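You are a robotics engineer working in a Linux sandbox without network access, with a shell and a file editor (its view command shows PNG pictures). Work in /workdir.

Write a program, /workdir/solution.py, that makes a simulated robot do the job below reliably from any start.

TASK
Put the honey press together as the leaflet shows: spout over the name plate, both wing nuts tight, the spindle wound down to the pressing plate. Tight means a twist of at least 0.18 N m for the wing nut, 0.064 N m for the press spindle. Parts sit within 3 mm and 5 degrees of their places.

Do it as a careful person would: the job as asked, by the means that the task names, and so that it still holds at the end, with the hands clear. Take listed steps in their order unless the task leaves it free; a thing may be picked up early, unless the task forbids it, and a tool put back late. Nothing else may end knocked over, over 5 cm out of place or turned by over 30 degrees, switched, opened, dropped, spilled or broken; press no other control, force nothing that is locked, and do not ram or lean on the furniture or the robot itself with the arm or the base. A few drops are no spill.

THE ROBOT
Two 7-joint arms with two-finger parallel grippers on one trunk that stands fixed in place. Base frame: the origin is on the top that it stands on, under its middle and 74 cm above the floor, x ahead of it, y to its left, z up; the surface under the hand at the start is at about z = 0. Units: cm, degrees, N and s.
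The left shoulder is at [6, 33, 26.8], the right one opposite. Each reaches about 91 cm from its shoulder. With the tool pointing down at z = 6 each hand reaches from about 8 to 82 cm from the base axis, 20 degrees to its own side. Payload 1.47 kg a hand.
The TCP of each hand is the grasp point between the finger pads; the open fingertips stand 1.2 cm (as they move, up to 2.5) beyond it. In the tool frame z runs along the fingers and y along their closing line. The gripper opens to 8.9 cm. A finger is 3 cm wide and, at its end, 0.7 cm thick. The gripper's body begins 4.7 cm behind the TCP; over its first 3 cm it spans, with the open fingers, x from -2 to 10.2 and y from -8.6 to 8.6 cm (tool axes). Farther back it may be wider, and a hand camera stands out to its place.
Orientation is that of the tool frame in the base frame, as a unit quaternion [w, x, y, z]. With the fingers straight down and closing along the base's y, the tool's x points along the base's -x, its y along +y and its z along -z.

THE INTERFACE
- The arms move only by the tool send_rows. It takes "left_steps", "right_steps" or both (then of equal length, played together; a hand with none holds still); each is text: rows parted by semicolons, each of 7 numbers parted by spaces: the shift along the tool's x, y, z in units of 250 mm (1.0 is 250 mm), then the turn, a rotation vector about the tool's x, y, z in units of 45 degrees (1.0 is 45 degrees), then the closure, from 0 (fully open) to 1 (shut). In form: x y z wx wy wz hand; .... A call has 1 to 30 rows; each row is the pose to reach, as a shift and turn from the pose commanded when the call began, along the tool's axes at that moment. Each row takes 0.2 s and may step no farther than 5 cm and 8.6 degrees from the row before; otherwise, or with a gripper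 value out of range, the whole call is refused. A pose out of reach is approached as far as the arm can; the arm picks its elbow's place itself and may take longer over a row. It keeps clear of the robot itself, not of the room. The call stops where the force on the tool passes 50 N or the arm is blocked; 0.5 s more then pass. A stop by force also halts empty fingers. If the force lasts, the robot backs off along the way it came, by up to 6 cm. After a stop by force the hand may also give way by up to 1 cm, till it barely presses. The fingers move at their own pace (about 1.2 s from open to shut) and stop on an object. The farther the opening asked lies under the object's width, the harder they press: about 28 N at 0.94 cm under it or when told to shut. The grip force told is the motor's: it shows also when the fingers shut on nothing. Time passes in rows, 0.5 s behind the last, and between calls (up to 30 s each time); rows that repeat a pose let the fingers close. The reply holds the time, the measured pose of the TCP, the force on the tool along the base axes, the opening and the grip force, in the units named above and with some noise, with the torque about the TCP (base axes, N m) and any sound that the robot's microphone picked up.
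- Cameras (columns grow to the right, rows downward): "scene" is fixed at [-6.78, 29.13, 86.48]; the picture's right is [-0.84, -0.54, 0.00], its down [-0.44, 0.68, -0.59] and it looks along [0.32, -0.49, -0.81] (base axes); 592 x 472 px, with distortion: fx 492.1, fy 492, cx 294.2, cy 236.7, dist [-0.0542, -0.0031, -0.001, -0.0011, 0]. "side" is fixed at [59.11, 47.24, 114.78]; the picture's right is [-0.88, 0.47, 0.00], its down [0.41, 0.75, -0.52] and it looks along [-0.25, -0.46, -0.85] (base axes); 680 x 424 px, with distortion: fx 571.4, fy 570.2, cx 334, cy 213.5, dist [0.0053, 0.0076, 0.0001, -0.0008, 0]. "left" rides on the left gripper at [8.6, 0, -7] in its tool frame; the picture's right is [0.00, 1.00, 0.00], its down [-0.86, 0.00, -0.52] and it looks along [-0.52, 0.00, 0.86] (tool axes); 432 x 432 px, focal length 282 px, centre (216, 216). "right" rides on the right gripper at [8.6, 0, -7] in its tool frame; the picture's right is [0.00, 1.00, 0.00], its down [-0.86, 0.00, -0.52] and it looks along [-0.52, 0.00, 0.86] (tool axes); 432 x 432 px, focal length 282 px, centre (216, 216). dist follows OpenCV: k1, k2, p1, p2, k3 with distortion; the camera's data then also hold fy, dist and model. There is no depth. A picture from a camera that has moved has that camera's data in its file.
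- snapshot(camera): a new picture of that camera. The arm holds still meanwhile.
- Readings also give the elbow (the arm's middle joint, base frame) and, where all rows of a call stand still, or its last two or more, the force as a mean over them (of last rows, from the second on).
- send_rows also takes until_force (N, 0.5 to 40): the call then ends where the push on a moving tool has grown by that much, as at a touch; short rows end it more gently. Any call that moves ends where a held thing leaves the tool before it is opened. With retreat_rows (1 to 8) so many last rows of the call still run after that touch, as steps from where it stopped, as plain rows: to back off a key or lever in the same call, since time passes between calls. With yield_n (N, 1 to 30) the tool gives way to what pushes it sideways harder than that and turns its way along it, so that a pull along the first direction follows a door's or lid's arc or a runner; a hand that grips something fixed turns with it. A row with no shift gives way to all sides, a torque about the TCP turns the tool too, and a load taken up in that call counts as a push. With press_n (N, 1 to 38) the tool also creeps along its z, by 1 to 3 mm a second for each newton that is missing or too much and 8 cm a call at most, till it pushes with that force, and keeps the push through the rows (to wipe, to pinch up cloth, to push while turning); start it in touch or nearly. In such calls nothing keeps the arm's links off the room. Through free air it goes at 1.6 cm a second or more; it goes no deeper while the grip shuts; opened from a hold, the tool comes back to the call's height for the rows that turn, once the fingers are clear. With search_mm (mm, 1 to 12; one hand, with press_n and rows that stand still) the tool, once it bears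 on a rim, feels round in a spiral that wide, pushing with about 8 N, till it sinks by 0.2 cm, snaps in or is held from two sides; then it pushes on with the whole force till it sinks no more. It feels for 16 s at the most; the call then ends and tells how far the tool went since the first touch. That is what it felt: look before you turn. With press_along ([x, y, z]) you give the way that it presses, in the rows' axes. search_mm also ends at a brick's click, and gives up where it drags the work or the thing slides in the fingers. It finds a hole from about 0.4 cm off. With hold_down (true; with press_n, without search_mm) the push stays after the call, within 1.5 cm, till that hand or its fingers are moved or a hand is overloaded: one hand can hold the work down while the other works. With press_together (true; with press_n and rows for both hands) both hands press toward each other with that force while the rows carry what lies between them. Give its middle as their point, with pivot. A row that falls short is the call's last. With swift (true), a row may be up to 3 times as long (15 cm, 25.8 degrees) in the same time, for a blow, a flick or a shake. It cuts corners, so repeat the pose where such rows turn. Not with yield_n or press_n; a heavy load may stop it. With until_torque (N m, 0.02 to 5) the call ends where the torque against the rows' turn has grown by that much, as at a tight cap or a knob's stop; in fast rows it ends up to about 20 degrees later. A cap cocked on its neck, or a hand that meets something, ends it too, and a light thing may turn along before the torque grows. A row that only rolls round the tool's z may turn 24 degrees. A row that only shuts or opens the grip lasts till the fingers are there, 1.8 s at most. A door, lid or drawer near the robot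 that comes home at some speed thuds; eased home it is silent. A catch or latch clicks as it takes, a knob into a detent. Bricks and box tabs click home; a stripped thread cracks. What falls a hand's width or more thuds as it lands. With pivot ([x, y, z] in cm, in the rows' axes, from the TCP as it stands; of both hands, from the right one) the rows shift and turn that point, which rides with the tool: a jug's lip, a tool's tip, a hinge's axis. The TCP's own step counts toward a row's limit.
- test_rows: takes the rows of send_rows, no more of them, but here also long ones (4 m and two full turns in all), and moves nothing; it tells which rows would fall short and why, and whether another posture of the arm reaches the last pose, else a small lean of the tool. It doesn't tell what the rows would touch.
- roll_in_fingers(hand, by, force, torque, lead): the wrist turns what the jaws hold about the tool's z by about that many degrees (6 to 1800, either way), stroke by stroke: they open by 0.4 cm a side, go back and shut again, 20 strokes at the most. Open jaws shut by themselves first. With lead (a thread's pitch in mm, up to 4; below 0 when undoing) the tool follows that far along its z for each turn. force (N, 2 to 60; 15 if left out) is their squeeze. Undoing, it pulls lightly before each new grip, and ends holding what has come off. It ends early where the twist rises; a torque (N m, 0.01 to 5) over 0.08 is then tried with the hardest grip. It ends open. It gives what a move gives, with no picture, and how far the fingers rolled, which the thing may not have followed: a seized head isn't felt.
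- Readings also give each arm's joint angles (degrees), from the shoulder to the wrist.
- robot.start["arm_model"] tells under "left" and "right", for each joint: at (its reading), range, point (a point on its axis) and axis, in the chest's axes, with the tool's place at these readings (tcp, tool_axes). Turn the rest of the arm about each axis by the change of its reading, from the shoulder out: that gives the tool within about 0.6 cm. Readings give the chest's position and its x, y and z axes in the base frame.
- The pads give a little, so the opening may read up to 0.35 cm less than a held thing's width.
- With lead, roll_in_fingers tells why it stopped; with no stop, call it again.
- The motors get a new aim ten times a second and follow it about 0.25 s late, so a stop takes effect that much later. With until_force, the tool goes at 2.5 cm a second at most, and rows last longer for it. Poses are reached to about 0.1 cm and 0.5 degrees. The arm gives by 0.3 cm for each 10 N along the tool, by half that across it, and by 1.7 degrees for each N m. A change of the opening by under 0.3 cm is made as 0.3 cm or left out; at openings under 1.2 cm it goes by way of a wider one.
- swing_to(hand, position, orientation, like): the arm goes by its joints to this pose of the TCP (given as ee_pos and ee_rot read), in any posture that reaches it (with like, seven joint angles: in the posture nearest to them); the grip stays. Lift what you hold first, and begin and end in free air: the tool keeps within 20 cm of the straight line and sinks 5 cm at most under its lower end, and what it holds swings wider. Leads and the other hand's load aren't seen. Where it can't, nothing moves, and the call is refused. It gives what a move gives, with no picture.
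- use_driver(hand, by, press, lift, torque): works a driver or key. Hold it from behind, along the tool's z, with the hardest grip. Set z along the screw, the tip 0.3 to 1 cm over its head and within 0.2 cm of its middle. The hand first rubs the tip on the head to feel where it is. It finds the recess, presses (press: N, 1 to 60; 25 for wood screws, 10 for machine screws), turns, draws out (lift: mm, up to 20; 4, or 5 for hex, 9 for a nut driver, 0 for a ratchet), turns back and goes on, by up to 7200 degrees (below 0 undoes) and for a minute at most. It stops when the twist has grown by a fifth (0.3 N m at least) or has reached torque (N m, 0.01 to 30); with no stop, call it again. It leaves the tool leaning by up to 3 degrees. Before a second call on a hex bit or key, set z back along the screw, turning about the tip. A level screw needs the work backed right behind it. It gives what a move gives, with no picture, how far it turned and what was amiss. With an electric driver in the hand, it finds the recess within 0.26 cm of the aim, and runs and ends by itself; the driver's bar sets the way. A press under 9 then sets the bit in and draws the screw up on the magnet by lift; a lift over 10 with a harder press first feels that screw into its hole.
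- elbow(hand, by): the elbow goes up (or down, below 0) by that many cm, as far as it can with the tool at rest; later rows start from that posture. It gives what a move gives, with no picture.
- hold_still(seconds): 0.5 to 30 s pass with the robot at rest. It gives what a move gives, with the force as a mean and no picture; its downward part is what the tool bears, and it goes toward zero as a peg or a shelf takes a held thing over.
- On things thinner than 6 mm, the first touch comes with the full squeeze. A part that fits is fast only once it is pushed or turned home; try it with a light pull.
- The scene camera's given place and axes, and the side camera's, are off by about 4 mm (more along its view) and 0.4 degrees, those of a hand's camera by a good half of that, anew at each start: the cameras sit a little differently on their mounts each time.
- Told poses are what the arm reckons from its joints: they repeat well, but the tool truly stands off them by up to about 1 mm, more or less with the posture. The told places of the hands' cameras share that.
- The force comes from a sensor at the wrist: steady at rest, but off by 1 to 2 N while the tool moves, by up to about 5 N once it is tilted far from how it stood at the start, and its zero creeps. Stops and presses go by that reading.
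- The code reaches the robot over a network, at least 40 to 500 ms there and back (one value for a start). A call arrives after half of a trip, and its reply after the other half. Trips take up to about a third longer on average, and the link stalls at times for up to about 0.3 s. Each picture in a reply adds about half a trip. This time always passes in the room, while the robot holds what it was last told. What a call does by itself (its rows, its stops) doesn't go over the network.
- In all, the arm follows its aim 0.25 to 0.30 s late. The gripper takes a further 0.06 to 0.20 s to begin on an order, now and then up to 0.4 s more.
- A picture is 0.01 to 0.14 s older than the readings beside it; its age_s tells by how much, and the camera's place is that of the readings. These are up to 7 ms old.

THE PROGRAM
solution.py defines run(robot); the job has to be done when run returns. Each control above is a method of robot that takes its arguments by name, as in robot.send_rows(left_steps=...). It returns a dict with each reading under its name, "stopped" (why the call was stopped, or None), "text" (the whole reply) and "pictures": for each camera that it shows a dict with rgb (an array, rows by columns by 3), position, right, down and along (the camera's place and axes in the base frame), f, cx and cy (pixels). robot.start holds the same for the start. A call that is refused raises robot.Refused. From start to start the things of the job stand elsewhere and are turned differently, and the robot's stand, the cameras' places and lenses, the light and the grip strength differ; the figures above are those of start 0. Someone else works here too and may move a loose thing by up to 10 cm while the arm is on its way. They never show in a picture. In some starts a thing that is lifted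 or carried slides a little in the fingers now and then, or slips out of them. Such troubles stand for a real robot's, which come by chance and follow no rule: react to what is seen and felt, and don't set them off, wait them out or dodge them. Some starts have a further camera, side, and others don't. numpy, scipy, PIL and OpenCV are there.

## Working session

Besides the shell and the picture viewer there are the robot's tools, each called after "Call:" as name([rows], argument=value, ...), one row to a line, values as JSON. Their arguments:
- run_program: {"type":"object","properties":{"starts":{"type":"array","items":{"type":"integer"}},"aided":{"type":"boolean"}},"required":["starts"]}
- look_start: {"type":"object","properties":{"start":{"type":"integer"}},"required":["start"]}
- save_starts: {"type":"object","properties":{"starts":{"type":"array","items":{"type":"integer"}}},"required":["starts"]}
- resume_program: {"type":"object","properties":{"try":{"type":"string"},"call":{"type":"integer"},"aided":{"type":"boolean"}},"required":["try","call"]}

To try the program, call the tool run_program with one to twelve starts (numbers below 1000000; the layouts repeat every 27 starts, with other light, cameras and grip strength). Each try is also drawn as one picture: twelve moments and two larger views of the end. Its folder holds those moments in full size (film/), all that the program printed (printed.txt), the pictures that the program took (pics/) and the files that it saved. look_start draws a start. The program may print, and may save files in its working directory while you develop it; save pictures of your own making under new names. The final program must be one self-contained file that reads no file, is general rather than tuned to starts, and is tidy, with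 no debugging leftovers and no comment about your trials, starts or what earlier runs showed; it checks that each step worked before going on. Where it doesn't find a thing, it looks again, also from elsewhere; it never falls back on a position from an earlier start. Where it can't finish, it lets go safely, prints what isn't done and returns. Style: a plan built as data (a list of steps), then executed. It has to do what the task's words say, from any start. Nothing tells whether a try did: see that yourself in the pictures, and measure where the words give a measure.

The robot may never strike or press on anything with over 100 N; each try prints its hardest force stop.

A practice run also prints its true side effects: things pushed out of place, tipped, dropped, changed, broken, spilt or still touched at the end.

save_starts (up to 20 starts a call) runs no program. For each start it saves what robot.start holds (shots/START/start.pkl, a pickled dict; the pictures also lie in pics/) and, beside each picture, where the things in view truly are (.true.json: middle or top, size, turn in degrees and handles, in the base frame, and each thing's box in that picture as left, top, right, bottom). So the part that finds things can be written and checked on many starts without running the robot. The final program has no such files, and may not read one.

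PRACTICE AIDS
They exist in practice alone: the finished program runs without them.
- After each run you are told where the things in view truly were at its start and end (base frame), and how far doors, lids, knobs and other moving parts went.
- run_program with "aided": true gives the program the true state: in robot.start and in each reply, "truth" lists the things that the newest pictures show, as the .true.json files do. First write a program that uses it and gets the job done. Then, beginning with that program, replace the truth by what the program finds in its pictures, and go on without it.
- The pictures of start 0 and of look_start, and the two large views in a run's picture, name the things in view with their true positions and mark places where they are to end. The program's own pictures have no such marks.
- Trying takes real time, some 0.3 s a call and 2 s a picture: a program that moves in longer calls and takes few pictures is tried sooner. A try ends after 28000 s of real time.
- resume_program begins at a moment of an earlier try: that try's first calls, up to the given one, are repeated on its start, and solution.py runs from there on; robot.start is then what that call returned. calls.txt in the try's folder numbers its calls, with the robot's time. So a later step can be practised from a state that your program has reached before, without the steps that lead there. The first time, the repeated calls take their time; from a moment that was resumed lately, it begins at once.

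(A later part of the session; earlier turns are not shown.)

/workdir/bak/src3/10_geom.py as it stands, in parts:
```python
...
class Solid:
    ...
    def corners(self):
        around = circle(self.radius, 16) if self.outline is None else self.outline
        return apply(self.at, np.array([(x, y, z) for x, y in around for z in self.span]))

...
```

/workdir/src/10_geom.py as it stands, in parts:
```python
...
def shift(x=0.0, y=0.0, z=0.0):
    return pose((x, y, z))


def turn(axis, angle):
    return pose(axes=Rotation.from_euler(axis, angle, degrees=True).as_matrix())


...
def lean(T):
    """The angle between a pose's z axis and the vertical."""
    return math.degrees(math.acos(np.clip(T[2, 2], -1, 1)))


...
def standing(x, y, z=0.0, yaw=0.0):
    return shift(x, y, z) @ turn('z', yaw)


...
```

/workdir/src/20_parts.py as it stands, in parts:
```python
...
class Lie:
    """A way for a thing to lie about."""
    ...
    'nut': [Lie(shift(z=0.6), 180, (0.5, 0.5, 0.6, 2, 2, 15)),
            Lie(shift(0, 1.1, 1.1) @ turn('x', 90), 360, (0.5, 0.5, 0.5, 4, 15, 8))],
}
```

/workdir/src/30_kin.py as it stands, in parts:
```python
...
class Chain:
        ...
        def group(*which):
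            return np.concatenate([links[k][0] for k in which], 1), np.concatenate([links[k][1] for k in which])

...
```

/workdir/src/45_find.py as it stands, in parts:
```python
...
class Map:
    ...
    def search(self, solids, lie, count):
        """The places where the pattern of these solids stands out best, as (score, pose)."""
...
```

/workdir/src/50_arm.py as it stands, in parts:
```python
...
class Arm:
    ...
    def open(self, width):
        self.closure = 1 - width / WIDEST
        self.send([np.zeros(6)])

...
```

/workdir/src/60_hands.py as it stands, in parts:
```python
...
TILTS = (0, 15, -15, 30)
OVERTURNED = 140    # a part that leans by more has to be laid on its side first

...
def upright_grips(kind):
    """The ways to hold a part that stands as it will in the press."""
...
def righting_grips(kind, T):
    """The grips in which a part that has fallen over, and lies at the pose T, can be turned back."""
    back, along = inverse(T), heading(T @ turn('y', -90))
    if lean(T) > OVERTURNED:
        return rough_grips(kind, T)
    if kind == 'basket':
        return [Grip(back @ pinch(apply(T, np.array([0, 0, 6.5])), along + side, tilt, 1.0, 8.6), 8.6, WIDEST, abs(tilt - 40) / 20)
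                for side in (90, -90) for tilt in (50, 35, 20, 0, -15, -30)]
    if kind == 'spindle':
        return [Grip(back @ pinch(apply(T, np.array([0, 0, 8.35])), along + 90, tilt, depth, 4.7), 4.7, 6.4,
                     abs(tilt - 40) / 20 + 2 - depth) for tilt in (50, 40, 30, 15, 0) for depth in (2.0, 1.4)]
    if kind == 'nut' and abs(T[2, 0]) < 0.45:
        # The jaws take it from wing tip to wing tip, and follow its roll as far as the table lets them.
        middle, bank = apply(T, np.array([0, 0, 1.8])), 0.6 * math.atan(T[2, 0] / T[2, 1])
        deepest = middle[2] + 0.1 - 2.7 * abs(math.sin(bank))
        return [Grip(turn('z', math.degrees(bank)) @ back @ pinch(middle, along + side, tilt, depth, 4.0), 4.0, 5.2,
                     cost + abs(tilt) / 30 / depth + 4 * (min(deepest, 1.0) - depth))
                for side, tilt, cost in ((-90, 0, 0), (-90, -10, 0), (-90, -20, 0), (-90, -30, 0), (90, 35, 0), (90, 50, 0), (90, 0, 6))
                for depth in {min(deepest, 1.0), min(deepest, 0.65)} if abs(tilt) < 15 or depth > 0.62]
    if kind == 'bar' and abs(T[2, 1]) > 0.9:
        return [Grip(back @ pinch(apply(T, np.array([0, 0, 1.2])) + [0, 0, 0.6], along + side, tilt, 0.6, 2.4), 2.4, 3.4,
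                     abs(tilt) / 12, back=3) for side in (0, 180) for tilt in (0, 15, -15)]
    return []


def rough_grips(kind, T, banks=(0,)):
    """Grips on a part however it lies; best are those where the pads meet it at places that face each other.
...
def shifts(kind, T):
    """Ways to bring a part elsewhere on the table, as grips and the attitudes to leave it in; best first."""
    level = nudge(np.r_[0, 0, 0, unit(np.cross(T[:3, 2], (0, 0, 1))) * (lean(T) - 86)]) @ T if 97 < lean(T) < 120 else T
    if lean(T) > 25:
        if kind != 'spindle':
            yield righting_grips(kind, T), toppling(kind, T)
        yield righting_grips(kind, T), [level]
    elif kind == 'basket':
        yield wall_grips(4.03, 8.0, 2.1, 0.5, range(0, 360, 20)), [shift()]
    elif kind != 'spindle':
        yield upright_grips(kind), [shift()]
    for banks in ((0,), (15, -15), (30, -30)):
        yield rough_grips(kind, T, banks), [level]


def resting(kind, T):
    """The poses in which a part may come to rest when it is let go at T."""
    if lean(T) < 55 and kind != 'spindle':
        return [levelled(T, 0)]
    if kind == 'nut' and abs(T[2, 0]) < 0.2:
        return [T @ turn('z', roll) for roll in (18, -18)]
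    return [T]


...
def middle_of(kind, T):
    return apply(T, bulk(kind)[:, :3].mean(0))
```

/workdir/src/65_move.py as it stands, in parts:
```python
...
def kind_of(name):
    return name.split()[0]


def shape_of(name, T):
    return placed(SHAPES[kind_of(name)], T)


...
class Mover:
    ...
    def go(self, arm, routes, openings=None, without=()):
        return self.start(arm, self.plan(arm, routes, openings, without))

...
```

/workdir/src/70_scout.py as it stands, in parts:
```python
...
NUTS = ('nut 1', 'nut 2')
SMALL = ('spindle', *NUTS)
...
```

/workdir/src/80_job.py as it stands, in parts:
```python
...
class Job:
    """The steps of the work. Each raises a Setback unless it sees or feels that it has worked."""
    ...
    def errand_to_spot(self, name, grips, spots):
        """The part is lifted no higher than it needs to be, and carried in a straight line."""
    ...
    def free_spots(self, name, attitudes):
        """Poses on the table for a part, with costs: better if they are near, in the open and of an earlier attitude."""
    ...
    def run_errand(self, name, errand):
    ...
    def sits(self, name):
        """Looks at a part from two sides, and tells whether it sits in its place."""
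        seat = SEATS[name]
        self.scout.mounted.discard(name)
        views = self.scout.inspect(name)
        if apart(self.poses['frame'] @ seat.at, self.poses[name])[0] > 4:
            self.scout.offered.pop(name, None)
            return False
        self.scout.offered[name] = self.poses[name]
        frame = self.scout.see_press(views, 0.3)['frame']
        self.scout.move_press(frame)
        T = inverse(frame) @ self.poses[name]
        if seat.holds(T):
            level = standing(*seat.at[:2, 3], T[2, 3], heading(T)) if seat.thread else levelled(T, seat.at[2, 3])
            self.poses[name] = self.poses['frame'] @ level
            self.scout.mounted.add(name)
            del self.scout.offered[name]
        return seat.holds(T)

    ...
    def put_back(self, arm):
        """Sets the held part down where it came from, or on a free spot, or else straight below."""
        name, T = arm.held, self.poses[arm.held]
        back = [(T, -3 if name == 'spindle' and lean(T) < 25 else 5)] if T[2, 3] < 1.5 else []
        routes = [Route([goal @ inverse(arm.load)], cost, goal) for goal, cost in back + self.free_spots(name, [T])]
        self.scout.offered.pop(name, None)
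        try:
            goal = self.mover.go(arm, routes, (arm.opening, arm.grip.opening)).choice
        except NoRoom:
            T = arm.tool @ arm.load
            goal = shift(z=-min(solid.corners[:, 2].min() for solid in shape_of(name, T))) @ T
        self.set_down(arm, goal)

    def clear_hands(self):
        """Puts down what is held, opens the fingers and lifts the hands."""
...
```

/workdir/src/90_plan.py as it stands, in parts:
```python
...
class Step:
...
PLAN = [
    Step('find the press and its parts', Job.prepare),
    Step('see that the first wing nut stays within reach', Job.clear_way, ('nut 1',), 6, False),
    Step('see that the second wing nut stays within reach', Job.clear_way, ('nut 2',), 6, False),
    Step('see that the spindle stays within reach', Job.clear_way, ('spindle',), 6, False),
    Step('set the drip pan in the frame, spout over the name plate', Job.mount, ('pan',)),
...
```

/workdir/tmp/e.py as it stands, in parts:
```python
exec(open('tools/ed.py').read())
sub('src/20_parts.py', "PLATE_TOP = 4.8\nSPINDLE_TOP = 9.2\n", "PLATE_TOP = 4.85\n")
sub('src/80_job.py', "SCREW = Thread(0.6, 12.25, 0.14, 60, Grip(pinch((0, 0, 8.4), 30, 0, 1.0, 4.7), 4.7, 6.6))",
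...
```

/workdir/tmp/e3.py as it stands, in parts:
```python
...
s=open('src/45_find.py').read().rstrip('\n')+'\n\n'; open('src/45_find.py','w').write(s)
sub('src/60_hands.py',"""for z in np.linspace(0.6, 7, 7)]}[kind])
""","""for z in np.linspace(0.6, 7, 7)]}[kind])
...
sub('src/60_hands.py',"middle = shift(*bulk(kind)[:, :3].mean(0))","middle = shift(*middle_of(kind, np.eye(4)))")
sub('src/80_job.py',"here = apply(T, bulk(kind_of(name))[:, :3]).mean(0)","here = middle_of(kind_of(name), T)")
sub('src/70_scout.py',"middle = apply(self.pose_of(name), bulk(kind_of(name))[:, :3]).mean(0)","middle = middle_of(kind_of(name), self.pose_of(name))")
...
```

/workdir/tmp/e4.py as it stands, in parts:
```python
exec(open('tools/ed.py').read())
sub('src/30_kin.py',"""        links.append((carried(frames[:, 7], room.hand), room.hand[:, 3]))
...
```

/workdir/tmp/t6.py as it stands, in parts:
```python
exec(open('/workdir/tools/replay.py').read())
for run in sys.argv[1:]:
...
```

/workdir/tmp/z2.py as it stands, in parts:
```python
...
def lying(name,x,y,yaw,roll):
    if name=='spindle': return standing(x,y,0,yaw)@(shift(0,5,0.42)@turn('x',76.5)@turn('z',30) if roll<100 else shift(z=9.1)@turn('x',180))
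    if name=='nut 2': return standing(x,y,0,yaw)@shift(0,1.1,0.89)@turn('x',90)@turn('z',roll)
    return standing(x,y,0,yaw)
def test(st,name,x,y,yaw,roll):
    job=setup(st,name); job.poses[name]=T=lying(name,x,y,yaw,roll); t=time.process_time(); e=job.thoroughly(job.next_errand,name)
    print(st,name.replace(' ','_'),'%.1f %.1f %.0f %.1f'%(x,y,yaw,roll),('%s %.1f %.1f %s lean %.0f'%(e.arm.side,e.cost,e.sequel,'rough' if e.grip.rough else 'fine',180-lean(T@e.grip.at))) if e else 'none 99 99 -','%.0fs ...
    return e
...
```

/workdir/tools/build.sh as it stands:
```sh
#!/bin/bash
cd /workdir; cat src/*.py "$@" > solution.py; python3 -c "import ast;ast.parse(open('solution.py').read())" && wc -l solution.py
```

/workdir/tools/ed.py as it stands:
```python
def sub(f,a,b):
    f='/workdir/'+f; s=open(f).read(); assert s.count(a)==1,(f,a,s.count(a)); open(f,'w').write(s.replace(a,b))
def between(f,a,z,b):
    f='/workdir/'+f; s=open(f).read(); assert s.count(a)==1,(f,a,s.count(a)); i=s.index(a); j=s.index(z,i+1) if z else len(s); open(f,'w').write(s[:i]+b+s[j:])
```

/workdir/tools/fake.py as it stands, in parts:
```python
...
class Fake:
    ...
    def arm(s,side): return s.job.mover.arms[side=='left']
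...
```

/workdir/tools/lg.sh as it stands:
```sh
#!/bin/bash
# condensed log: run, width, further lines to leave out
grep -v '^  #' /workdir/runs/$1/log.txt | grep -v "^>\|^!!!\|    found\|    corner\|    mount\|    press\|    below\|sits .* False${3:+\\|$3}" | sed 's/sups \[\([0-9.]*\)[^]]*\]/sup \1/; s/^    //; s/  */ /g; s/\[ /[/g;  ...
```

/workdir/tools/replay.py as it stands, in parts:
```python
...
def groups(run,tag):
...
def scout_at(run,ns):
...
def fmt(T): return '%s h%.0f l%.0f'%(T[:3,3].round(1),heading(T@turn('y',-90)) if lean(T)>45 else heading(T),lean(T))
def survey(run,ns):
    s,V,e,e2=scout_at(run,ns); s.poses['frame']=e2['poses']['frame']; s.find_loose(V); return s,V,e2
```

```bash
cd /workdir; cat src/45_find.py; cat tools/replay.py | head -50; tools/lg.sh 041_start355 175 | awk '/DROP spindle/{p++} p>1' | uniq | head -50
```

```text
# ---------------------------------------------------------------------------- finding things

class Map:
    """A level grid on which several pictures are laid over each other. Known solids are left out."""

    def __init__(self, views, low, high, cell, known):
        self.views, self.low, self.cell, self.known = views, np.array(low), cell, known
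        self.places = np.stack(np.meshgrid(*[np.arange(a, b, cell) for a, b in zip(low, high)]), -1)
        self.shape, self.sights = self.places.shape[:2], {}

    def sight(self, view, z):
        """Where the cells at height z show in a picture, and whether they do."""
        if (view, z) not in self.sights:
            eye = view.camera[:3, 3]
            points = apply(inverse(view.camera), np.dstack([self.places, np.full(self.shape, z)]))
            pixels = view.pixels(points)
            shadows = [eye[:2] + (c[:, :2] - eye[:2]) * (eye[2] - z) / (eye[2] - c[:, 2:].clip(z, eye[2] - 1))
                       for c in (solid.corners for solid in self.known) if c[:, 2].max() > z - 0.2]
            hidden = stencil(self.shape, [(shadow - self.low) / self.cell for shadow in shadows])
            self.sights[view, z] = pixels, view.inside(pixels) * (points[..., 2] > 1) * (1 - hidden) * pick_up(view.clear, pixels)
        return self.sights[view, z]

    def layer(self, colour, z):
        """How well the cells at height z match a colour. One sight of the table rules out all 'other'."""
        sights = [self.sight(view, z) for view in self.views]
        match = np.array([pick_up(view.colours[colour], pixels) for view, (pixels, _) in zip(self.views, sights)])
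        shows = np.array([shows for _, shows in sights])
        if colour == 'other':
            return np.float32(1 - np.max((1 - match) * shows, 0))
        return np.float32(np.sum(match * shows, 0) / (np.sum(shows, 0) + 0.05))

    def match(self, colour, points, hider):
        """How well points match a colour, in the pictures that show them past what is known and the hider."""
        shows = np.array([view.sees(points, self.known + [hider]) for view in self.views])
        match = np.array([pick_up(view.colours[colour], view.project(points)[None])[0] for view in self.views])
        return np.sum(match * shows, 0) / (np.sum(shows, 0) + 0.05)

    def corner(self):
        """The table's far right corner: where it ends along many of the rows, and along many of the columns."""
        table = ndimage.binary_opening(self.layer('table', 0) > 0.55, np.ones((5, 5)))
        labels, count = ndimage.label(table)
        if not count:
            raise Setback('the table is not in sight')
        table = labels == 1 + np.bincount(labels[table] - 1).argmax()
        far = np.where(table, self.places[..., 0], -np.inf).max(1)[table.any(1)]
        right = np.where(table, self.places[..., 1], np.inf).min(0)[table.any(0)]
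        return np.percentile(far, 90), np.percentile(right, 15)

    def clutter(self):
        """Tubes that cover the larger patches where something unknown hides the table."""
        shown = np.any([self.sight(view, 0)[1] > 0.5 for view in self.views], 0)
        hidden = ndimage.binary_closing((self.layer('other', 0) > 0.6) & shown, np.ones((3, 3)))
        sizes = cv2.distanceTransform(np.uint8(hidden), cv2.DIST_L2, 5) * self.cell
        tubes = []
        while sizes.max() > 2.3 and len(tubes) < 20:
            radius, middle = float(sizes.max()), self.places[np.unravel_index(sizes.argmax(), self.shape)]
            tubes.append(tube(radius + 0.7, (0, 15 if radius < 8 else 27), at=shift(*middle)))
            sizes[np.linalg.norm(self.places - middle, axis=2) < radius + 0.7] = 0
        return tubes

    def search(self, solids, lie, count):
        """The places where the pattern of these solids stands out best, as (score, pose)."""
        areas = {}
        for solid in placed(solids, lie.at):
            if solid.colour:
                areas.setdefault(lie.colour or solid.colour, []).append(solid.corners)
        levels = {colour: self.layer(colour, round(2 * np.percentile(np.concatenate(corners)[:, 2], 60)) / 2)
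                  for colour, corners in areas.items()}
        extent = np.hypot(*np.concatenate(sum(areas.values(), []))[:, :2].T).max()
        half = int((extent + 2) / self.cell)
        yaws = np.linspace(0, lie.period, math.ceil(lie.period / max(4, 30 / extent)) or 1, endpoint=False)
        scores = np.zeros((len(yaws), *self.shape), np.float32)
        for score, yaw in zip(scores, yaws):
            masks = {colour: stencil((2 * half + 1,) * 2, [apply(turn('z', yaw), c)[:, :2] / self.cell + half for c in corners])
                     for colour, corners in areas.items()}
            away = cv2.distanceTransform(1 - np.max(list(masks.values()), 0), cv2.DIST_L2, 5) * self.cell
            for colour, mask in masks.items():
                around = (away > 0.3) & (cv2.distanceTransform(1 - mask, cv2.DIST_L2, 5) * self.cell < 1.5)
                kernel = (mask - around * mask.sum() / max(around.sum(), 1)) / np.sum(list(masks.values()))
                score += cv2.filter2D(levels[colour], -1, np.float32(kernel), borderType=cv2.BORDER_REPLICATE)
        best = scores.max(0)
        peaks = np.argwhere((best == ndimage.maximum_filter(best, int(3 / self.cell))) & (best > 0.15))
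        return [(best[i, j], standing(*self.places[i, j], 0, yaws[scores[:, i, j].argmax()]) @ lie.at)
                for i, j in sorted(peaks, key=lambda peak: -best[tuple(peak)])[:count]]


def turned_to_spout(area, T):
    """The pan's pose, turned to where its spout shows."""
    guesses = [T @ turn('z', yaw) for yaw in range(0, 360, 4)]
    along = np.array([(x, y, 1.3) for y in (0, -1.2, 1.2) for x in (6.8, 7.4, 8.0, 8.5)])
    grey = area.match('grey', np.concatenate([apply(guess, along) for guess in guesses]), SHAPES['pan'][0].placed(T))
    contrast = grey.reshape(len(guesses), 3, -1).mean(2) @ [1, -0.5, -0.5]
    return guesses[ndimage.uniform_filter1d(contrast, 3, mode='wrap').argmax()]


def turned_to_mouth(area, T):
    """The pose of a basket on its side, turned to where its edges fit and its comb shows."""
    def merit(fit):
        mouth = apply(fit.pose, np.c_[circle(2, 8), np.full(8, 7.8)])
        return fit.support + 0.2 * area.match('yellow', mouth, tube(4.3, (0, 7.7), at=fit.pose)).mean()

    guesses = [T @ shift(z=4) @ turn('y', angle) @ shift(z=-4) for angle in range(0, 360, 30)]
    return max((fit_pose(area.views, SHAPES['basket'], guess, LIES['basket'][1].leeway, others=area.known) for guess in guesses),
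               key=merit).pose


def identify(area, kind, count=3):
    """The fits of a kind of thing on a map, best first."""
    fits = []
    for lie in LIES[kind]:
        for score, guess in area.search(SHAPES[kind], lie, count):
            fit = fit_pose(area.views, SHAPES[kind], guess, lie.leeway, others=area.known)
            turned = {'pan': turned_to_spout, 'basket': lie.colour and turned_to_mouth}.get(kind)
            if turned:
                fit = fit_pose(area.views, SHAPES[kind], turned(area, fit.pose), lie.leeway, others=area.known)
            fit.score = score
            fits.append(fit)
    return sorted(fits, key=lambda fit: -fit.score * fit.support)


def propped(kind, T):
    """Poses near T in which a part leans one way or another, as when it rests on something."""
    corners = np.concatenate([solid.corners for solid in placed(SHAPES[kind], T)])
    middle, poses = corners.mean(0), []
    for azimuth, angle in itertools.product(range(0, 360, 45), (9, 20)):
        tip = shift(*middle) @ turn('z', azimuth) @ turn('x', angle) @ turn('z', -azimuth) @ shift(*-middle)
        poses.append(shift(z=corners[:, 2].min() - apply(tip, corners)[:, 2].min()) @ tip @ T)
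    return poses

# replays the surveys / inspects of traced runs with the present src
exec(open('/workdir/tools/dv.py').read())
import types,time
def groups(run,tag):
    fs=sorted(glob.glob(f'/workdir/runs/{run}/s*.pkl')); G=[]; last=None
    for f in fs:
        t=os.path.basename(f)[6:-4]; n=int(os.path.basename(f)[1:5])
        if t==tag or (tag=='survey' and t=='calibrate' and last in('survey','calibrate') and G):
            if last in (tag,'calibrate') and G and len(G[-1])<(2 if tag=='inspect' else 10 if t=='calibrate' else 6) and (t==last or t=='calibrate'): G[-1].append(n)
            elif t==tag: G.append([n])
        last=t
    return G
def scout_at(run,ns):
    V=[views(run,'s%04d*'%n)[0] for n in ns]
    later=sorted(f for f in glob.glob(f'/workdir/runs/{run}/s*.pkl') if int(os.path.basename(f)[1:5])>ns[-1])
    e=V[-1].d['extra']; e2=pickle.load(open(later[0],'rb'))['extra'] if later else e
    for v in V: v.arm.mount=e2['mount'] if not np.any(e['mount']) else v.d['extra']['mount']
    bench=Bench(); bench.corner=e2['corner']; bench.poses.update(e['poses']); bench.clutter=[tube(r,(0,h),at=shift(*c)) for c,r,h in e.get('tubes',[])]
    arms=[types.SimpleNamespace(chain=types.SimpleNamespace(shoulder=np.array([6,y,26.8])),held=None) for y in(-33,33)]
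    s=Scout(types.SimpleNamespace(bench=bench,arms=arms)); s.mounted=set(e['mounted'])
    return s,V,e,e2
def fmt(T): return '%s h%.0f l%.0f'%(T[:3,3].round(1),heading(T@turn('y',-90)) if lean(T)>45 else heading(T),lean(T))
def survey(run,ns):
    s,V,e,e2=scout_at(run,ns); s.poses['frame']=e2['poses']['frame']; s.find_loose(V); return s,V,e2
DROP spindle from 11
!! run_errand: dropped
inspected spindle [48.41 17.55 9.15] h30.5 l179.9 r0 sup 0.51 n334 err[0.01 -0.05 -0.05] dh-29.5
errand spindle 5465 spot right tilt 30 w1.1 q [29. 20. 16. 90. 22. 54. 117.] lift 2 to [45.09 22.44 4.54] h60.5 l105.0 r0
refit spindle [48.44 17.66 9.2] h29.5 l179.9 r-0 sup 0.47 n186 d[0.08 -0.08 -0.05 -0.05 -0.19 0.98] err[0.04 0.06 -0.] dh-30.5
!! sits: the spindle is no longer where it was
inspected spindle [43.86 25.76 0.4] h136.3 l74.6 r17 sup 0.42 n210 err[-0.82 0.68 -0.11] dh-10.7
errand spindle 10 seat none
errand spindle 10 spot none
errand spindle 960 spot right tilt 30 w1.1 q [19. 45. 59. 80. -61. 54. -132.] lift 2 to [44.94 23.28 0.38] h106.3 l74.6 r17
errand spindle 10 seat left tilt 15 w4.7 q [-55. 49. 90. 95. -38. 97. -129.]
refit spindle [43.71 25.9 0.41] h135.3 l74.6 r17 sup 0.45 n75 d[0.2 -0.04 -0.01 -0.32 -0.99 -0.08] err[-0.97 0.83 -0.1] dh-11.7
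refit spindle [43.66 25.95 0.45] h134.8 l74.1 r17 sup 0.44 n186 d[0.08 0.01 0.01 -0.69 -0.61 0.3] err[-1.02 0.88 -0.06] dh-12.2
inspected spindle [44.99 23.32 0.38] h106.7 l74.9 r16 sup 0.45 n234 err[-0.35 1.03 -0.03] dh-10.3
errand spindle 10 seat left tilt 15 w4.7 q [-55. 49. 90. 95. -38. 97. -129.]
refit spindle [45.1 23.24 0.36] h106.9 l75.7 r16 sup 0.44 n83 d[-0.11 -0.02 0.08 0.86 0.21 0.06] err[-0.24 0.96 -0.05] dh-10.1
refit spindle [45.1 23.36 0.32] h107.7 l75.4 r15 sup 0.37 n148 d[0.1 -0.07 0.02 -0.05 0.87 -0.05] err[-0.24 1.08 -0.08] dh-9.3
in hand spindle [45.04 23.26 21.72] h107.5 l75.8 r15 sup 0.43 n156 d [-0.05 -0.12 0.07 -0.2 0.22 0.53] err[-0.33 1.04 0.01] dh-10.5
in hand spindle [33.27 -10.41 21.02] h90.6 l2.3 sup 0.42 n181 d [0.01 0.1 0.16 1.94 -0.39 0.23] err[0.34 -0.07 -0.08] dh-29.4
in hand spindle [32.94 -10.36 16.36] h89.9 l0.3 sup 0.42 n180 d [0. 0.05 0.17 2.06 -0.5 0.28] err[0.11 -0.02 -0.04] dh-29.1
in hand spindle [33.24 -10.46 16.] h91.0 l0.9 sup 0.42 n170 d [0.12 0.31 0.2 3.22 -0.95 -0.35] err[0.24 -0.06 -0.1] dh-29.0
in hand spindle [32.91 -10.34 16.07] h89.7 l1.3 sup 0.45 n179 d [0.11 0.22 0.45 1.95 -0.76 0.04] err[-0.09 0.06 -0.03] dh-28.3
in hand spindle [33.08 -10.4 16.02] h90.1 l1.4 sup 0.29 n183 d [0.14 0.28 0.83 3.04 -1.25 0.19] err[0.15 -0.07 -0.08] dh-28.9
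in hand spindle [33.12 -10.41 15.98] h90.2 l0.5 sup 0.26 n184 d [0.19 0.48 1.17 3.81 -1.53 0.05] err[0.12 -0.01 -0.12] dh-28.8
in hand spindle [33.2 -10.45 15.99] h91.2 l0.8 sup 0.31 n189 d [0.27 0.63 1.51 4.44 -1.87 -0.94] err[0.2 -0.05 -0.11] dh-27.8
in hand spindle [32.92 -10.36 15.99] h90.5 l0.5 sup 0.31 n190 d [0.24 0.55 1.81 4.18 -1.73 -1.19] err[-0.01 -0.02 -0.01] dh-27.5
in hand spindle [33.39 -10.48 16.07] h89.6 l1.9 sup 0.25 n188 d [0.36 0.85 1.91 5.95 -2.65 -0.53] err[0.46 -0.14 -0.03] dh-28.4
in hand spindle [33.34 -10.41 16.08] h88.9 l1.8 sup 0.36 n189 d [0.46 1.11 2.14 7.5 -3.51 0.72] err[0.41 -0.07 -0.02] dh-29.1
in hand spindle [33.11 -10.33 16.25] h92.0 l1.3 sup 0.25 n191 d [0.53 1.18 2.35 8.76 -3.85 -0.96] err[0.35 0.05 0.14] dh-27.0
in hand spindle [33.51 -10.49 16.14] h90.4 l3.4 sup 0.25 n191 d [0.63 1.57 2.75 12.03 -4.79 -0.98] err[0.58 -0.15 0.04] dh-27.6
!! run_errand: the spindle does not go into its place
!! recover: the left arm was stopped in row 3 (left hand): the held thing left the tool
!! sits: the spindle is no longer where it was
```

```bash
cd /workdir; python3 - <<'E'
exec(open('tools/ed.py').read())
sub('src/60_hands.py',"if 97 < lean(T) < 120 else T","if 97 < lean(T) < OVERTURNED else T")
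sub('src/20_parts.py',"""            Lie(shift(0, 1.1, 1.1) @ turn('x', 90), 360, (0.5, 0.5, 0.5, 4, 15, 8))],""",
"""            Lie(shift(0, 1.1, 1.1) @ turn('x', 90), 360, (0.5, 0.5, 0.5, 4, 15, 8)),
            Lie(shift(0, 0.9, 1.45) @ turn('x', 127), 360, (0.5, 0.4, 0.4, 3, 8, 8))],""")
sub('src/80_job.py',"""        self.scout.offered.pop(name, None)
        try:
            goal = self.mover.go(arm, routes, (arm.opening, arm.grip.opening)).choice
        except NoRoom:
            T = arm.tool @ arm.load
            goal = shift(z=-min(solid.corners[:, 2].min() for solid in shape_of(name, T))) @ T
""","""        try:
            goal = self.mover.go(arm, routes, (arm.opening, arm.grip.opening)).choice
        except NoRoom:
            T = arm.tool @ arm.load
            goal = shift(z=-min(solid.corners[:, 2].min() for solid in shape_of(name, T))) @ T
        self.scout.offered.pop(name, None)
""")
sub('tmp/z2.py',"    if name=='nut 2': return","    if name=='nut 2' and roll>100: return standing(x,y,0,yaw)@shift(0,0.9,1.45)@turn('x',roll)\n    if name=='nut 2': return")
sub('tmp/z2.py',"T=lying(name,x,y,yaw,roll)\n    P=","roll=float(_argv[4]) if len(_argv)>4 else roll; T=lying(name,x,y,yaw,roll)\n    P=")
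sub('tmp/z2.py',"'rough' if e.grip.rough else 'fine',180-lean(T@e.grip.at)))","'rough' if e.grip.rough else 'fine',180-lean(T@e.grip.at))+(' w%.1f to lean %.0f hand %.0f'%(e.grip.width,lean(e.stages[-1]),180-lean(e.stages[-1]@e.grip.at)) if e.stages else ''))")
E
export OMP_NUM_THREADS=1 OPENBLAS_NUM_THREADS=1; (timeout 150 python3 tmp/z2.py 5 nut_2 99 126 > tmp/a.txt 2>&1 &) ; timeout 150 python3 tmp/z2.py 6 nut_2 99 128; cat tmp/a.txt
```

```text
3 nut_2 23.2 -24.9 135 128.0 right 21.0 12.4 rough lean 41 w1.3 to lean 86 hand 32 42s
7 nut_2 12.1 -49.8 306 128.0 none 99 99 - 12s
10 nut_2 16.4 -9.9 156 128.0 right 11.1 10.0 rough lean 35 w2.1 to lean 86 hand 28 6s
16 nut_2 33.0 -41.3 312 128.0 none 99 99 - 13s
3 nut_2 50.3 -19.6 194 128.0 none 99 99 - 11s
3 nut_2 19.8 7.9 130 128.0 right 9.7 9.6 rough lean 15 w4.0 to lean 86 hand 57 8s
7 nut_2 50.1 -48.9 312 128.0 none 99 99 - 12s
16 nut_2 50.7 -44.3 86 128.0 none 99 99 - 12s
10 nut_2 54.7 -53.6 91 128.0 none 99 99 - 11s
12 nut_2 33.1 1.3 227 128.0 right 9.8 9.5 rough lean 35 w2.1 to lean 86 hand 28 7s
16 nut_2 25.2 -22.5 16 126.0 right 15.5 14.7 rough lean 30 w1.3 to lean 86 hand 10 23s
16 nut_2 19.6 7.0 23 126.0 right 10.7 9.9 rough lean 15 w4.0 to lean 86 hand 55 9s
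10 nut_2 27.8 -50.3 117 126.0 right 14.5 16.8 rough lean 15 w4.0 to lean 86 hand 55 70s
12 nut_2 21.8 -43.7 251 126.0 right 13.4 23.1 rough lean 15 w4.0 to lean 86 hand 55 28s
3 nut_2 45.9 -33.3 115 126.0 right 11.0 11.6 rough lean 30 w2.1 to lean 86 hand 27 11s
```

```bash
cd /workdir; grep -n OVERTURNED src/*.py; python3 - <<'E'
exec(open('tools/ed.py').read())
sub('src/60_hands.py',"OVERTURNED = 140 ","OVERTURNED = 118 ")
sub('src/60_hands.py',"""    if lean(T) > OVERTURNED:
        return [turn('x', angle) @ turn('z', roll) for angle in (105, -105, 120, -120) for roll in (0, 90)[:1 + (kind != 'bar')]]
    return [turn('x', math.copysign(angle, T[2, 1])) for angle in ((35, 42, 49) if kind == 'bar' else (10, 20, 30))]
""","""    if lean(T) > OVERTURNED and kind != 'nut':
        return [turn('x', angle) @ turn('z', roll) for angle in (105, -105, 120, -120) for roll in (0, 90)[:1 + (kind != 'bar')]]
    angles = (88, 98) if lean(T) > OVERTURNED else (35, 42, 49) if kind == 'bar' else (10, 20, 30)
    return [turn('x', math.copysign(angle, T[2, 1])) for angle in angles]
""")
sub('src/60_hands.py',"if kind == 'nut' and abs(T[2, 0]) < 0.2:","if kind == 'nut' and abs(T[2, 0]) < 0.2 and lean(T) < OVERTURNED:")
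E
export OMP_NUM_THREADS=1 OPENBLAS_NUM_THREADS=1; (timeout 150 python3 tmp/z2.py 5 nut_2 99 126 > tmp/a.txt 2>&1 &) ; timeout 150 python3 tmp/z2.py 6 nut_2 99 128; cat tmp/a.txt; cat tools/dv.py | head -30
```

```text
src/60_hands.py:35:OVERTURNED = 140    # a part that leans by more has to be laid on its side first
src/60_hands.py:66:    if lean(T) > OVERTURNED:
src/60_hands.py:121:    if lean(T) > OVERTURNED:
src/60_hands.py:128:    level = nudge(np.r_[0, 0, 0, unit(np.cross(T[:3, 2], (0, 0, 1))) * (lean(T) - 86)]) @ T if 97 < lean(T) < OVERTURNED else T
src/80_job.py:196:        grips = righting_grips(kind_of(name), T) if 55 < lean(T) < OVERTURNED else []
src/80_job.py:221:        if kind == 'spindle' and lean(T) < OVERTURNED:
3 nut_2 23.2 -24.9 135 128.0 right 10.6 5.0 rough lean 30 w2.1 to lean 98 hand 29 8s
7 nut_2 12.1 -49.8 306 128.0 none 99 99 - 17s
10 nut_2 16.4 -9.9 156 128.0 right 9.4 5.0 rough lean 30 w2.1 to lean 98 hand 22 8s
16 nut_2 33.0 -41.3 312 128.0 right 12.3 5.0 rough lean 35 w2.1 to lean 98 hand 56 2s
3 nut_2 50.3 -19.6 194 128.0 right 15.5 5.0 rough lean 35 w2.1 to lean 98 hand 56 2s
3 nut_2 19.8 7.9 130 128.0 right 8.2 5.0 rough lean 15 w2.1 to lean 98 hand 26 5s
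7 nut_2 50.1 -48.9 312 128.0 right 10.1 11.8 rough lean 50 w2.1 to lean 128 hand 50 14s
16 nut_2 50.7 -44.3 86 128.0 right 9.1 13.6 rough lean 50 w2.0 to lean 128 hand 50 10s
10 nut_2 54.7 -53.6 91 128.0 right 17.2 11.9 rough lean 15 w2.1 to lean 128 hand 15 21s
12 nut_2 33.1 1.3 227 128.0 right 8.4 5.0 rough lean 15 w2.1 to lean 98 hand 26 5s
16 nut_2 35.6 -34.8 162 128.0 right 8.8 5.0 rough lean 35 w2.1 to lean 98 hand 24 11s
3 nut_2 37.5 -23.2 189 128.0 right 6.6 14.7 rough lean 30 w2.0 to lean 128 hand 30 10s
10 nut_2 34.6 -43.4 281 128.0 right 6.7 5.0 rough lean 15 w4.0 to lean 98 hand 45 4s
3 nut_2 46.4 6.5 177 128.0 right 6.7 5.0 rough lean 15 w4.0 to lean 98 hand 45 2s
7 nut_2 32.5 -43.3 345 128.0 right 10.8 5.0 rough lean 35 w2.1 to lean 98 hand 56 4s
3 nut_2 19.1 11.8 75 128.0 right 7.1 5.0 rough lean 15 w4.0 to lean 98 hand 45 3s
12 nut_2 42.6 -2.0 72 128.0 right 11.8 5.0 rough lean 15 w2.1 to lean 98 hand 26 5s
7 nut_2 26.0 -41.4 108 128.0 right 10.3 5.0 rough lean 15 w2.1 to lean 98 hand 26 7s
7 nut_2 44.6 -35.2 250 128.0 right 7.7 5.0 rough lean 15 w4.0 to lean 98 hand 45 3s
7 nut_2 12.2 -16.3 348 128.0 right 12.2 5.0 rough lean 35 w2.1 to lean 98 hand 56 2s
3 nut_2 54.1 -40.6 208 128.0 right 14.4 5.0 rough lean 35 w2.1 to lean 88 hand 27 3s
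16 nut_2 25.2 -22.5 16 126.0 left 11.7 5.0 rough lean 0 w2.1 to lean 98 hand 28 2s
16 nut_2 19.6 7.0 23 126.0 right 8.0 5.0 rough lean 15 w4.0 to lean 98 hand 43 5s
10 nut_2 27.8 -50.3 117 126.0 right 8.1 5.0 rough lean 15 w4.0 to lean 98 hand 43 4s
12 nut_2 21.8 -43.7 251 126.0 right 12.4 5.0 rough lean 50 w2.1 to lean 98 hand 67 5s
3 nut_2 45.9 -33.3 115 126.0 right 9.5 5.0 rough lean 30 w2.1 to lean 98 hand 28 15s
7 nut_2 52.7 -47.6 304 126.0 right 9.9 11.7 rough lean 30 w2.0 to lean 126 hand 30 17s
12 nut_2 18.0 -6.7 243 126.0 right 9.9 5.0 rough lean 30 w2.1 to lean 88 hand 26 8s
16 nut_2 29.2 -34.1 231 126.0 right 11.1 5.0 rough lean 0 w2.1 to lean 98 hand 28 12s
12 nut_2 15.7 -28.6 287 126.0 right 15.4 5.0 rough lean 50 w2.1 to lean 98 hand 67 3s
7 nut_2 42.2 -2.4 55 126.0 right 9.0 5.0 rough lean 15 w4.0 to lean 88 hand 53 6s
7 nut_2 22.4 8.8 68 126.0 right 6.3 5.0 rough lean 15 w4.0 to lean 98 hand 43 3s
16 nut_2 13.9 -22.7 26 126.0 right 14.1 5.0 rough lean 50 w2.1 to lean 98 hand 67 8s
10 nut_2 47.4 -54.3 190 126.0 right 11.1 5.0 rough lean 0 w2.1 to lean 98 hand 28 2s
16 nut_2 19.9 -20.1 21 126.0 right 13.9 13.3 rough lean 50 w2.5 to lean 126 hand 50 28s
7 nut_2 15.8 -31.6 334 126.0 right 12.0 13.4 rough lean 50 w2.0 to lean 126 hand 50 12s
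12 nut_2 22.9 -3.4 144 126.0 right 10.5 5.0 rough lean 30 w2.1 to lean 88 hand 26 1s
7 nut_2 6.3 -50.6 54 126.0 none 99 99 - 14s
import glob,json,sys,os
os.chdir('/workdir'); sys.path.insert(0,'/workdir/tools')
exec(''.join(open(f).read() for f in sorted(glob.glob('/workdir/src/*.py')))+open('/workdir/dev/aid.py').read())
from pk import load,bgr
from mont import mont
class FakeArm:
    def __init__(s,side): s.side=side; s.mount=np.zeros(6); s.opening=8.88; s.hues=np.zeros((60,60))
def views(run,pat='s*'):
    arms={n:FakeArm(n) for n in('left','right')}; V=[]
    for d in load(run,pat):
        if d['cam'] in arms:
            a=arms[d['cam']]; a.opening=d['reply'].get(d['cam']+'_gripper_width',8.88)
            v=View(d['pic'],a); v.tag=d['tag']; v.d=d; v.n=int(os.path.basename(d['file'])[1:].split('_')[0]); V.append(v)
    return V
def overlay(v,items,size=600,pad=12,crop=True):
    px=[v.outline(s,inverse(v.camera)@T,step=3)[1] for s,T in items]
    A=np.concatenate(px) if px else []
    if crop and len(A): c=(A.min(0)+A.max(0))/2; h=(A.max(0)-A.min(0)).max()/2+pad
    else: c=v.middle; h=216
    k=size/(2*h); M=np.array([[k,0,size/2-k*c[0]],[0,k,size/2-k*c[1]]])
    im=cv2.warpAffine(np.uint8(v.rgb[...,::-1]),M,(size,size),flags=cv2.INTER_CUBIC)
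    for j,P in enumerate(px):
        for p in P@M[:,:2].T+M[:,2]: cv2.circle(im,(int(p[0]*16),int(p[1]*16)),14,[(255,0,0),(255,0,255),(0,255,0)][j%3],-1,cv2.LINE_AA,4)
    return im
def truth(st):
    th={}
    for f in glob.glob(f'shots/{st}/pics/*.true.json'):
        for t in json.load(open(f))['things']: th[(t['name'],tuple(t['centre']))]=t
    return list(th.values())
RUNS=sorted(os.path.basename(r) for r in glob.glob('runs/01[23]_*'))
```

```bash
cd /workdir; cat > tmp/p1.py <<'E'
import sys
exec(open('/workdir/tools/replay.py').read())
def inspect(run,ns,name,T=None):
    s,V,e,e2=scout_at(run,ns)
    if T is not None: s.poses[name]=T
    s.close_views=lambda n,d:(middle_of(kind_of(n),s.poses[n]),V)
    s.inspect(name); return s.poses[name]
for run in sys.argv[1:]:
    log=open(f'/workdir/runs/{run}/log.txt').read()
    i=log.index('DROP nut 1'); n0=int(re.search(r'#(\d+)',log[i:]).group(1))
    G=[g for g in groups(run,'survey') if g[0]>n0][:6]
    for g in G:
        t=time.time(); s,V,e2=survey(run,g); print(run,g[0],'survey',[(n,fmt(s.poses[n])) for n in SMALL if n in s.poses and n not in s.mounted],'%.0fs'%(time.time()-t),flush=True)
    for g in [g for g in groups(run,'inspect') if g[0]>n0 and len(g)==2][:7]:
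        try: print('  inspect',g,fmt(inspect(run,g,'nut 1')),flush=True)
        except Setback as e: print('  inspect',g,e)
E
export OMP_NUM_THREADS=1 OPENBLAS_NUM_THREADS=1; (python3 tmp/p1.py 041_start360 > tmp/a.txt 2>&1 &); python3 tmp/p1.py 041_start365; sleep 5; cat tmp/a.txt; grep "found nut" runs/041_start365/log.txt | tail -12
```

```text
041_start365 552 survey [('spindle', '[ 42.3 -26.6   0.8] h62 l0'), ('nut 1', '[44.7  8.9  1.3] h-75 l125'), ('nut 2', '[ 41.4 -37.5   1. ] h-137 l90')] 5s
041_start365 599 survey [('spindle', '[ 42.3 -26.6   0.8] h63 l0'), ('nut 1', '[44.7  8.9  1.3] h-74 l126'), ('nut 2', '[ 41.4 -37.5   1. ] h-136 l90')] 5s
041_start365 657 survey [('spindle', '[ 42.3 -26.6   0.8] h3 l0'), ('nut 1', '[44.7  8.9  1.3] h-75 l126'), ('nut 2', '[ 41.4 -37.5   1. ] h-137 l91')] 6s
041_start365 713 survey [('spindle', '[ 42.3 -26.8   0.9] h3 l1'), ('nut 1', '[44.7  8.9  1.4] h-76 l126'), ('nut 2', '[ 41.3 -37.4   0.9] h-135 l90')] 6s
041_start365 762 survey [('spindle', '[ 42.2 -26.5   0.8] h4 l1'), ('nut 1', '[44.7  8.9  1.4] h-75 l126'), ('nut 2', '[ 41.4 -37.5   1. ] h-138 l90')] 5s
  inspect [583, 589] [44.7  8.8  1.5] h-76 l126
  inspect [629, 635] [44.7  8.8  1.5] h-76 l125
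  inspect [687, 693] [44.7  8.9  1.5] h-76 l125
  inspect [745, 753] the nut is no longer where it was
  inspect [796, 802] [44.7  8.8  1.5] h-76 l125
  inspect [829, 835] [45.1  8.7  1.5] h-104 l125
  inspect [862, 868] [44.6  8.5  1.5] h-71 l125
041_start360 778 survey [('spindle', '[ 52.  -17.5   0.4] h158 l69'), ('nut 1', '[ 46.9 -26.    1.6] h-116 l127'), ('nut 2', '[26.6 18.7  0.1] h61 l0')] 5s
041_start360 990 survey [('spindle', '[ 52.  -17.5   0.3] h158 l68'), ('nut 1', '[ 40.8 -35.8   1.3] h-118 l125'), ('nut 2', '[26.5 18.6  0.1] h64 l0')] 5s
041_start360 1200 survey [('spindle', '[ 52.1 -17.4   0.2] h159 l68'), ('nut 1', '[ 40.  -36.7   1.4] h-27 l126'), ('nut 2', '[26.6 18.7  0. ] h62 l0')] 5s
041_start360 1407 survey [('spindle', '[ 52.  -17.6   0.4] h158 l69'), ('nut 1', '[ 41.  -36.8   1.3] h-65 l126'), ('nut 2', '[26.6 18.7  0.1] h62 l0')] 5s
  inspect [810, 816] [ 47.  -26.    1.6] h-117 l128
  inspect [841, 848] [ 40.9 -35.1   1.5] h-117 l125
  inspect [873, 880] [ 40.4 -35.3   1.5] h-86 l125
  inspect [907, 913] [ 40.  -35.4   1.5] h-58 l125
  inspect [940, 947] [ 40.4 -35.6   1.5] h-86 l124
  inspect [973, 980] [ 40.8 -35.8   1.5] h-116 l125
  inspect [1021, 1027] [ 40.8 -35.8   1.5] h-117 l125
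    found nut 1 [51.15  6.01  0.95] h-46.2 l91.9 r4 sup 0.57 n110
    found nut 2 [ 41.42 -37.47   1.01] h-46.9 l91.6 r0 sup 0.51 n222
    found nut 1 [44.73  8.7   0.85] h8.7 l93.4 r6 sup 0.45 n161
    found nut 2 [ 41.37 -37.47   1.02] h-46.6 l89.9 r1 sup 0.58 n141
    found nut 1 [44.69  8.74  0.72] h13.5 l94.8 r6 sup 0.45 n151
    found nut 2 [ 41.38 -37.47   1.03] h-46.4 l90.0 r2 sup 0.57 n164
    found nut 1 [44.82  9.17  0.34] h9.9 l88.6 r1 sup 0.43 n118
    found nut 2 [ 41.42 -37.49   1.04] h-47.4 l91.1 r1 sup 0.54 n211
    found nut 1 [28.12 35.36  1.94] h-172.7 l87.6 r-6 sup 0.38 n110
    found nut 2 [ 41.35 -37.43   0.93] h-45.4 l90.4 r1 sup 0.58 n124
    found nut 1 [44.65  8.9   0.99] h13.5 l93.9 r3 sup 0.43 n122
    found nut 2 [ 41.43 -37.54   1.  ] h-47.6 l90.0 r2 sup 0.58 n163
```

```bash
cd /workdir; cat > dev/tip.py <<'E'

# ---- development: leaves the nuts tipped on their wings on purpose
def tip_nut(job, name):
    for _ in range(3):
        job.scout.inspect(name); T = job.poses[name]
        if lean(T) > 118: return
        if lean(T) < 25: grips, attitudes = upright_grips('nut') + rough_grips('nut', T), [turn('x', a) for a in (70, -70, 62, -62)]
        else: grips, attitudes = righting_grips('nut', T) + rough_grips('nut', T), [turn('x', math.copysign(a, T[2, 1])) for a in (127, 122)]
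        spots = [(g, c - 0.1 * np.linalg.norm(g[:3, 3] - T[:3, 3])) for g, c in job.free_spots(name, attitudes)]
        e = job.errand_to_spot(name, grips, spots)
        log('TOSS', name, bool(e))
        if not e: return
        job.run_errand(name, e)
PLAN[1:] = [Step('tip', tip_nut, (name,), 2, False) for name in NUTS] + [Step('look', lambda job: job.scout.survey(), (), 1, False)] \
    + [Step('start ' + name, Job.mount, (name,), 5, False) for name in NUTS]
E
tools/build.sh dev/aid.py dev/trace.py dev/tip.py
```

```text
2318 solution.py
```

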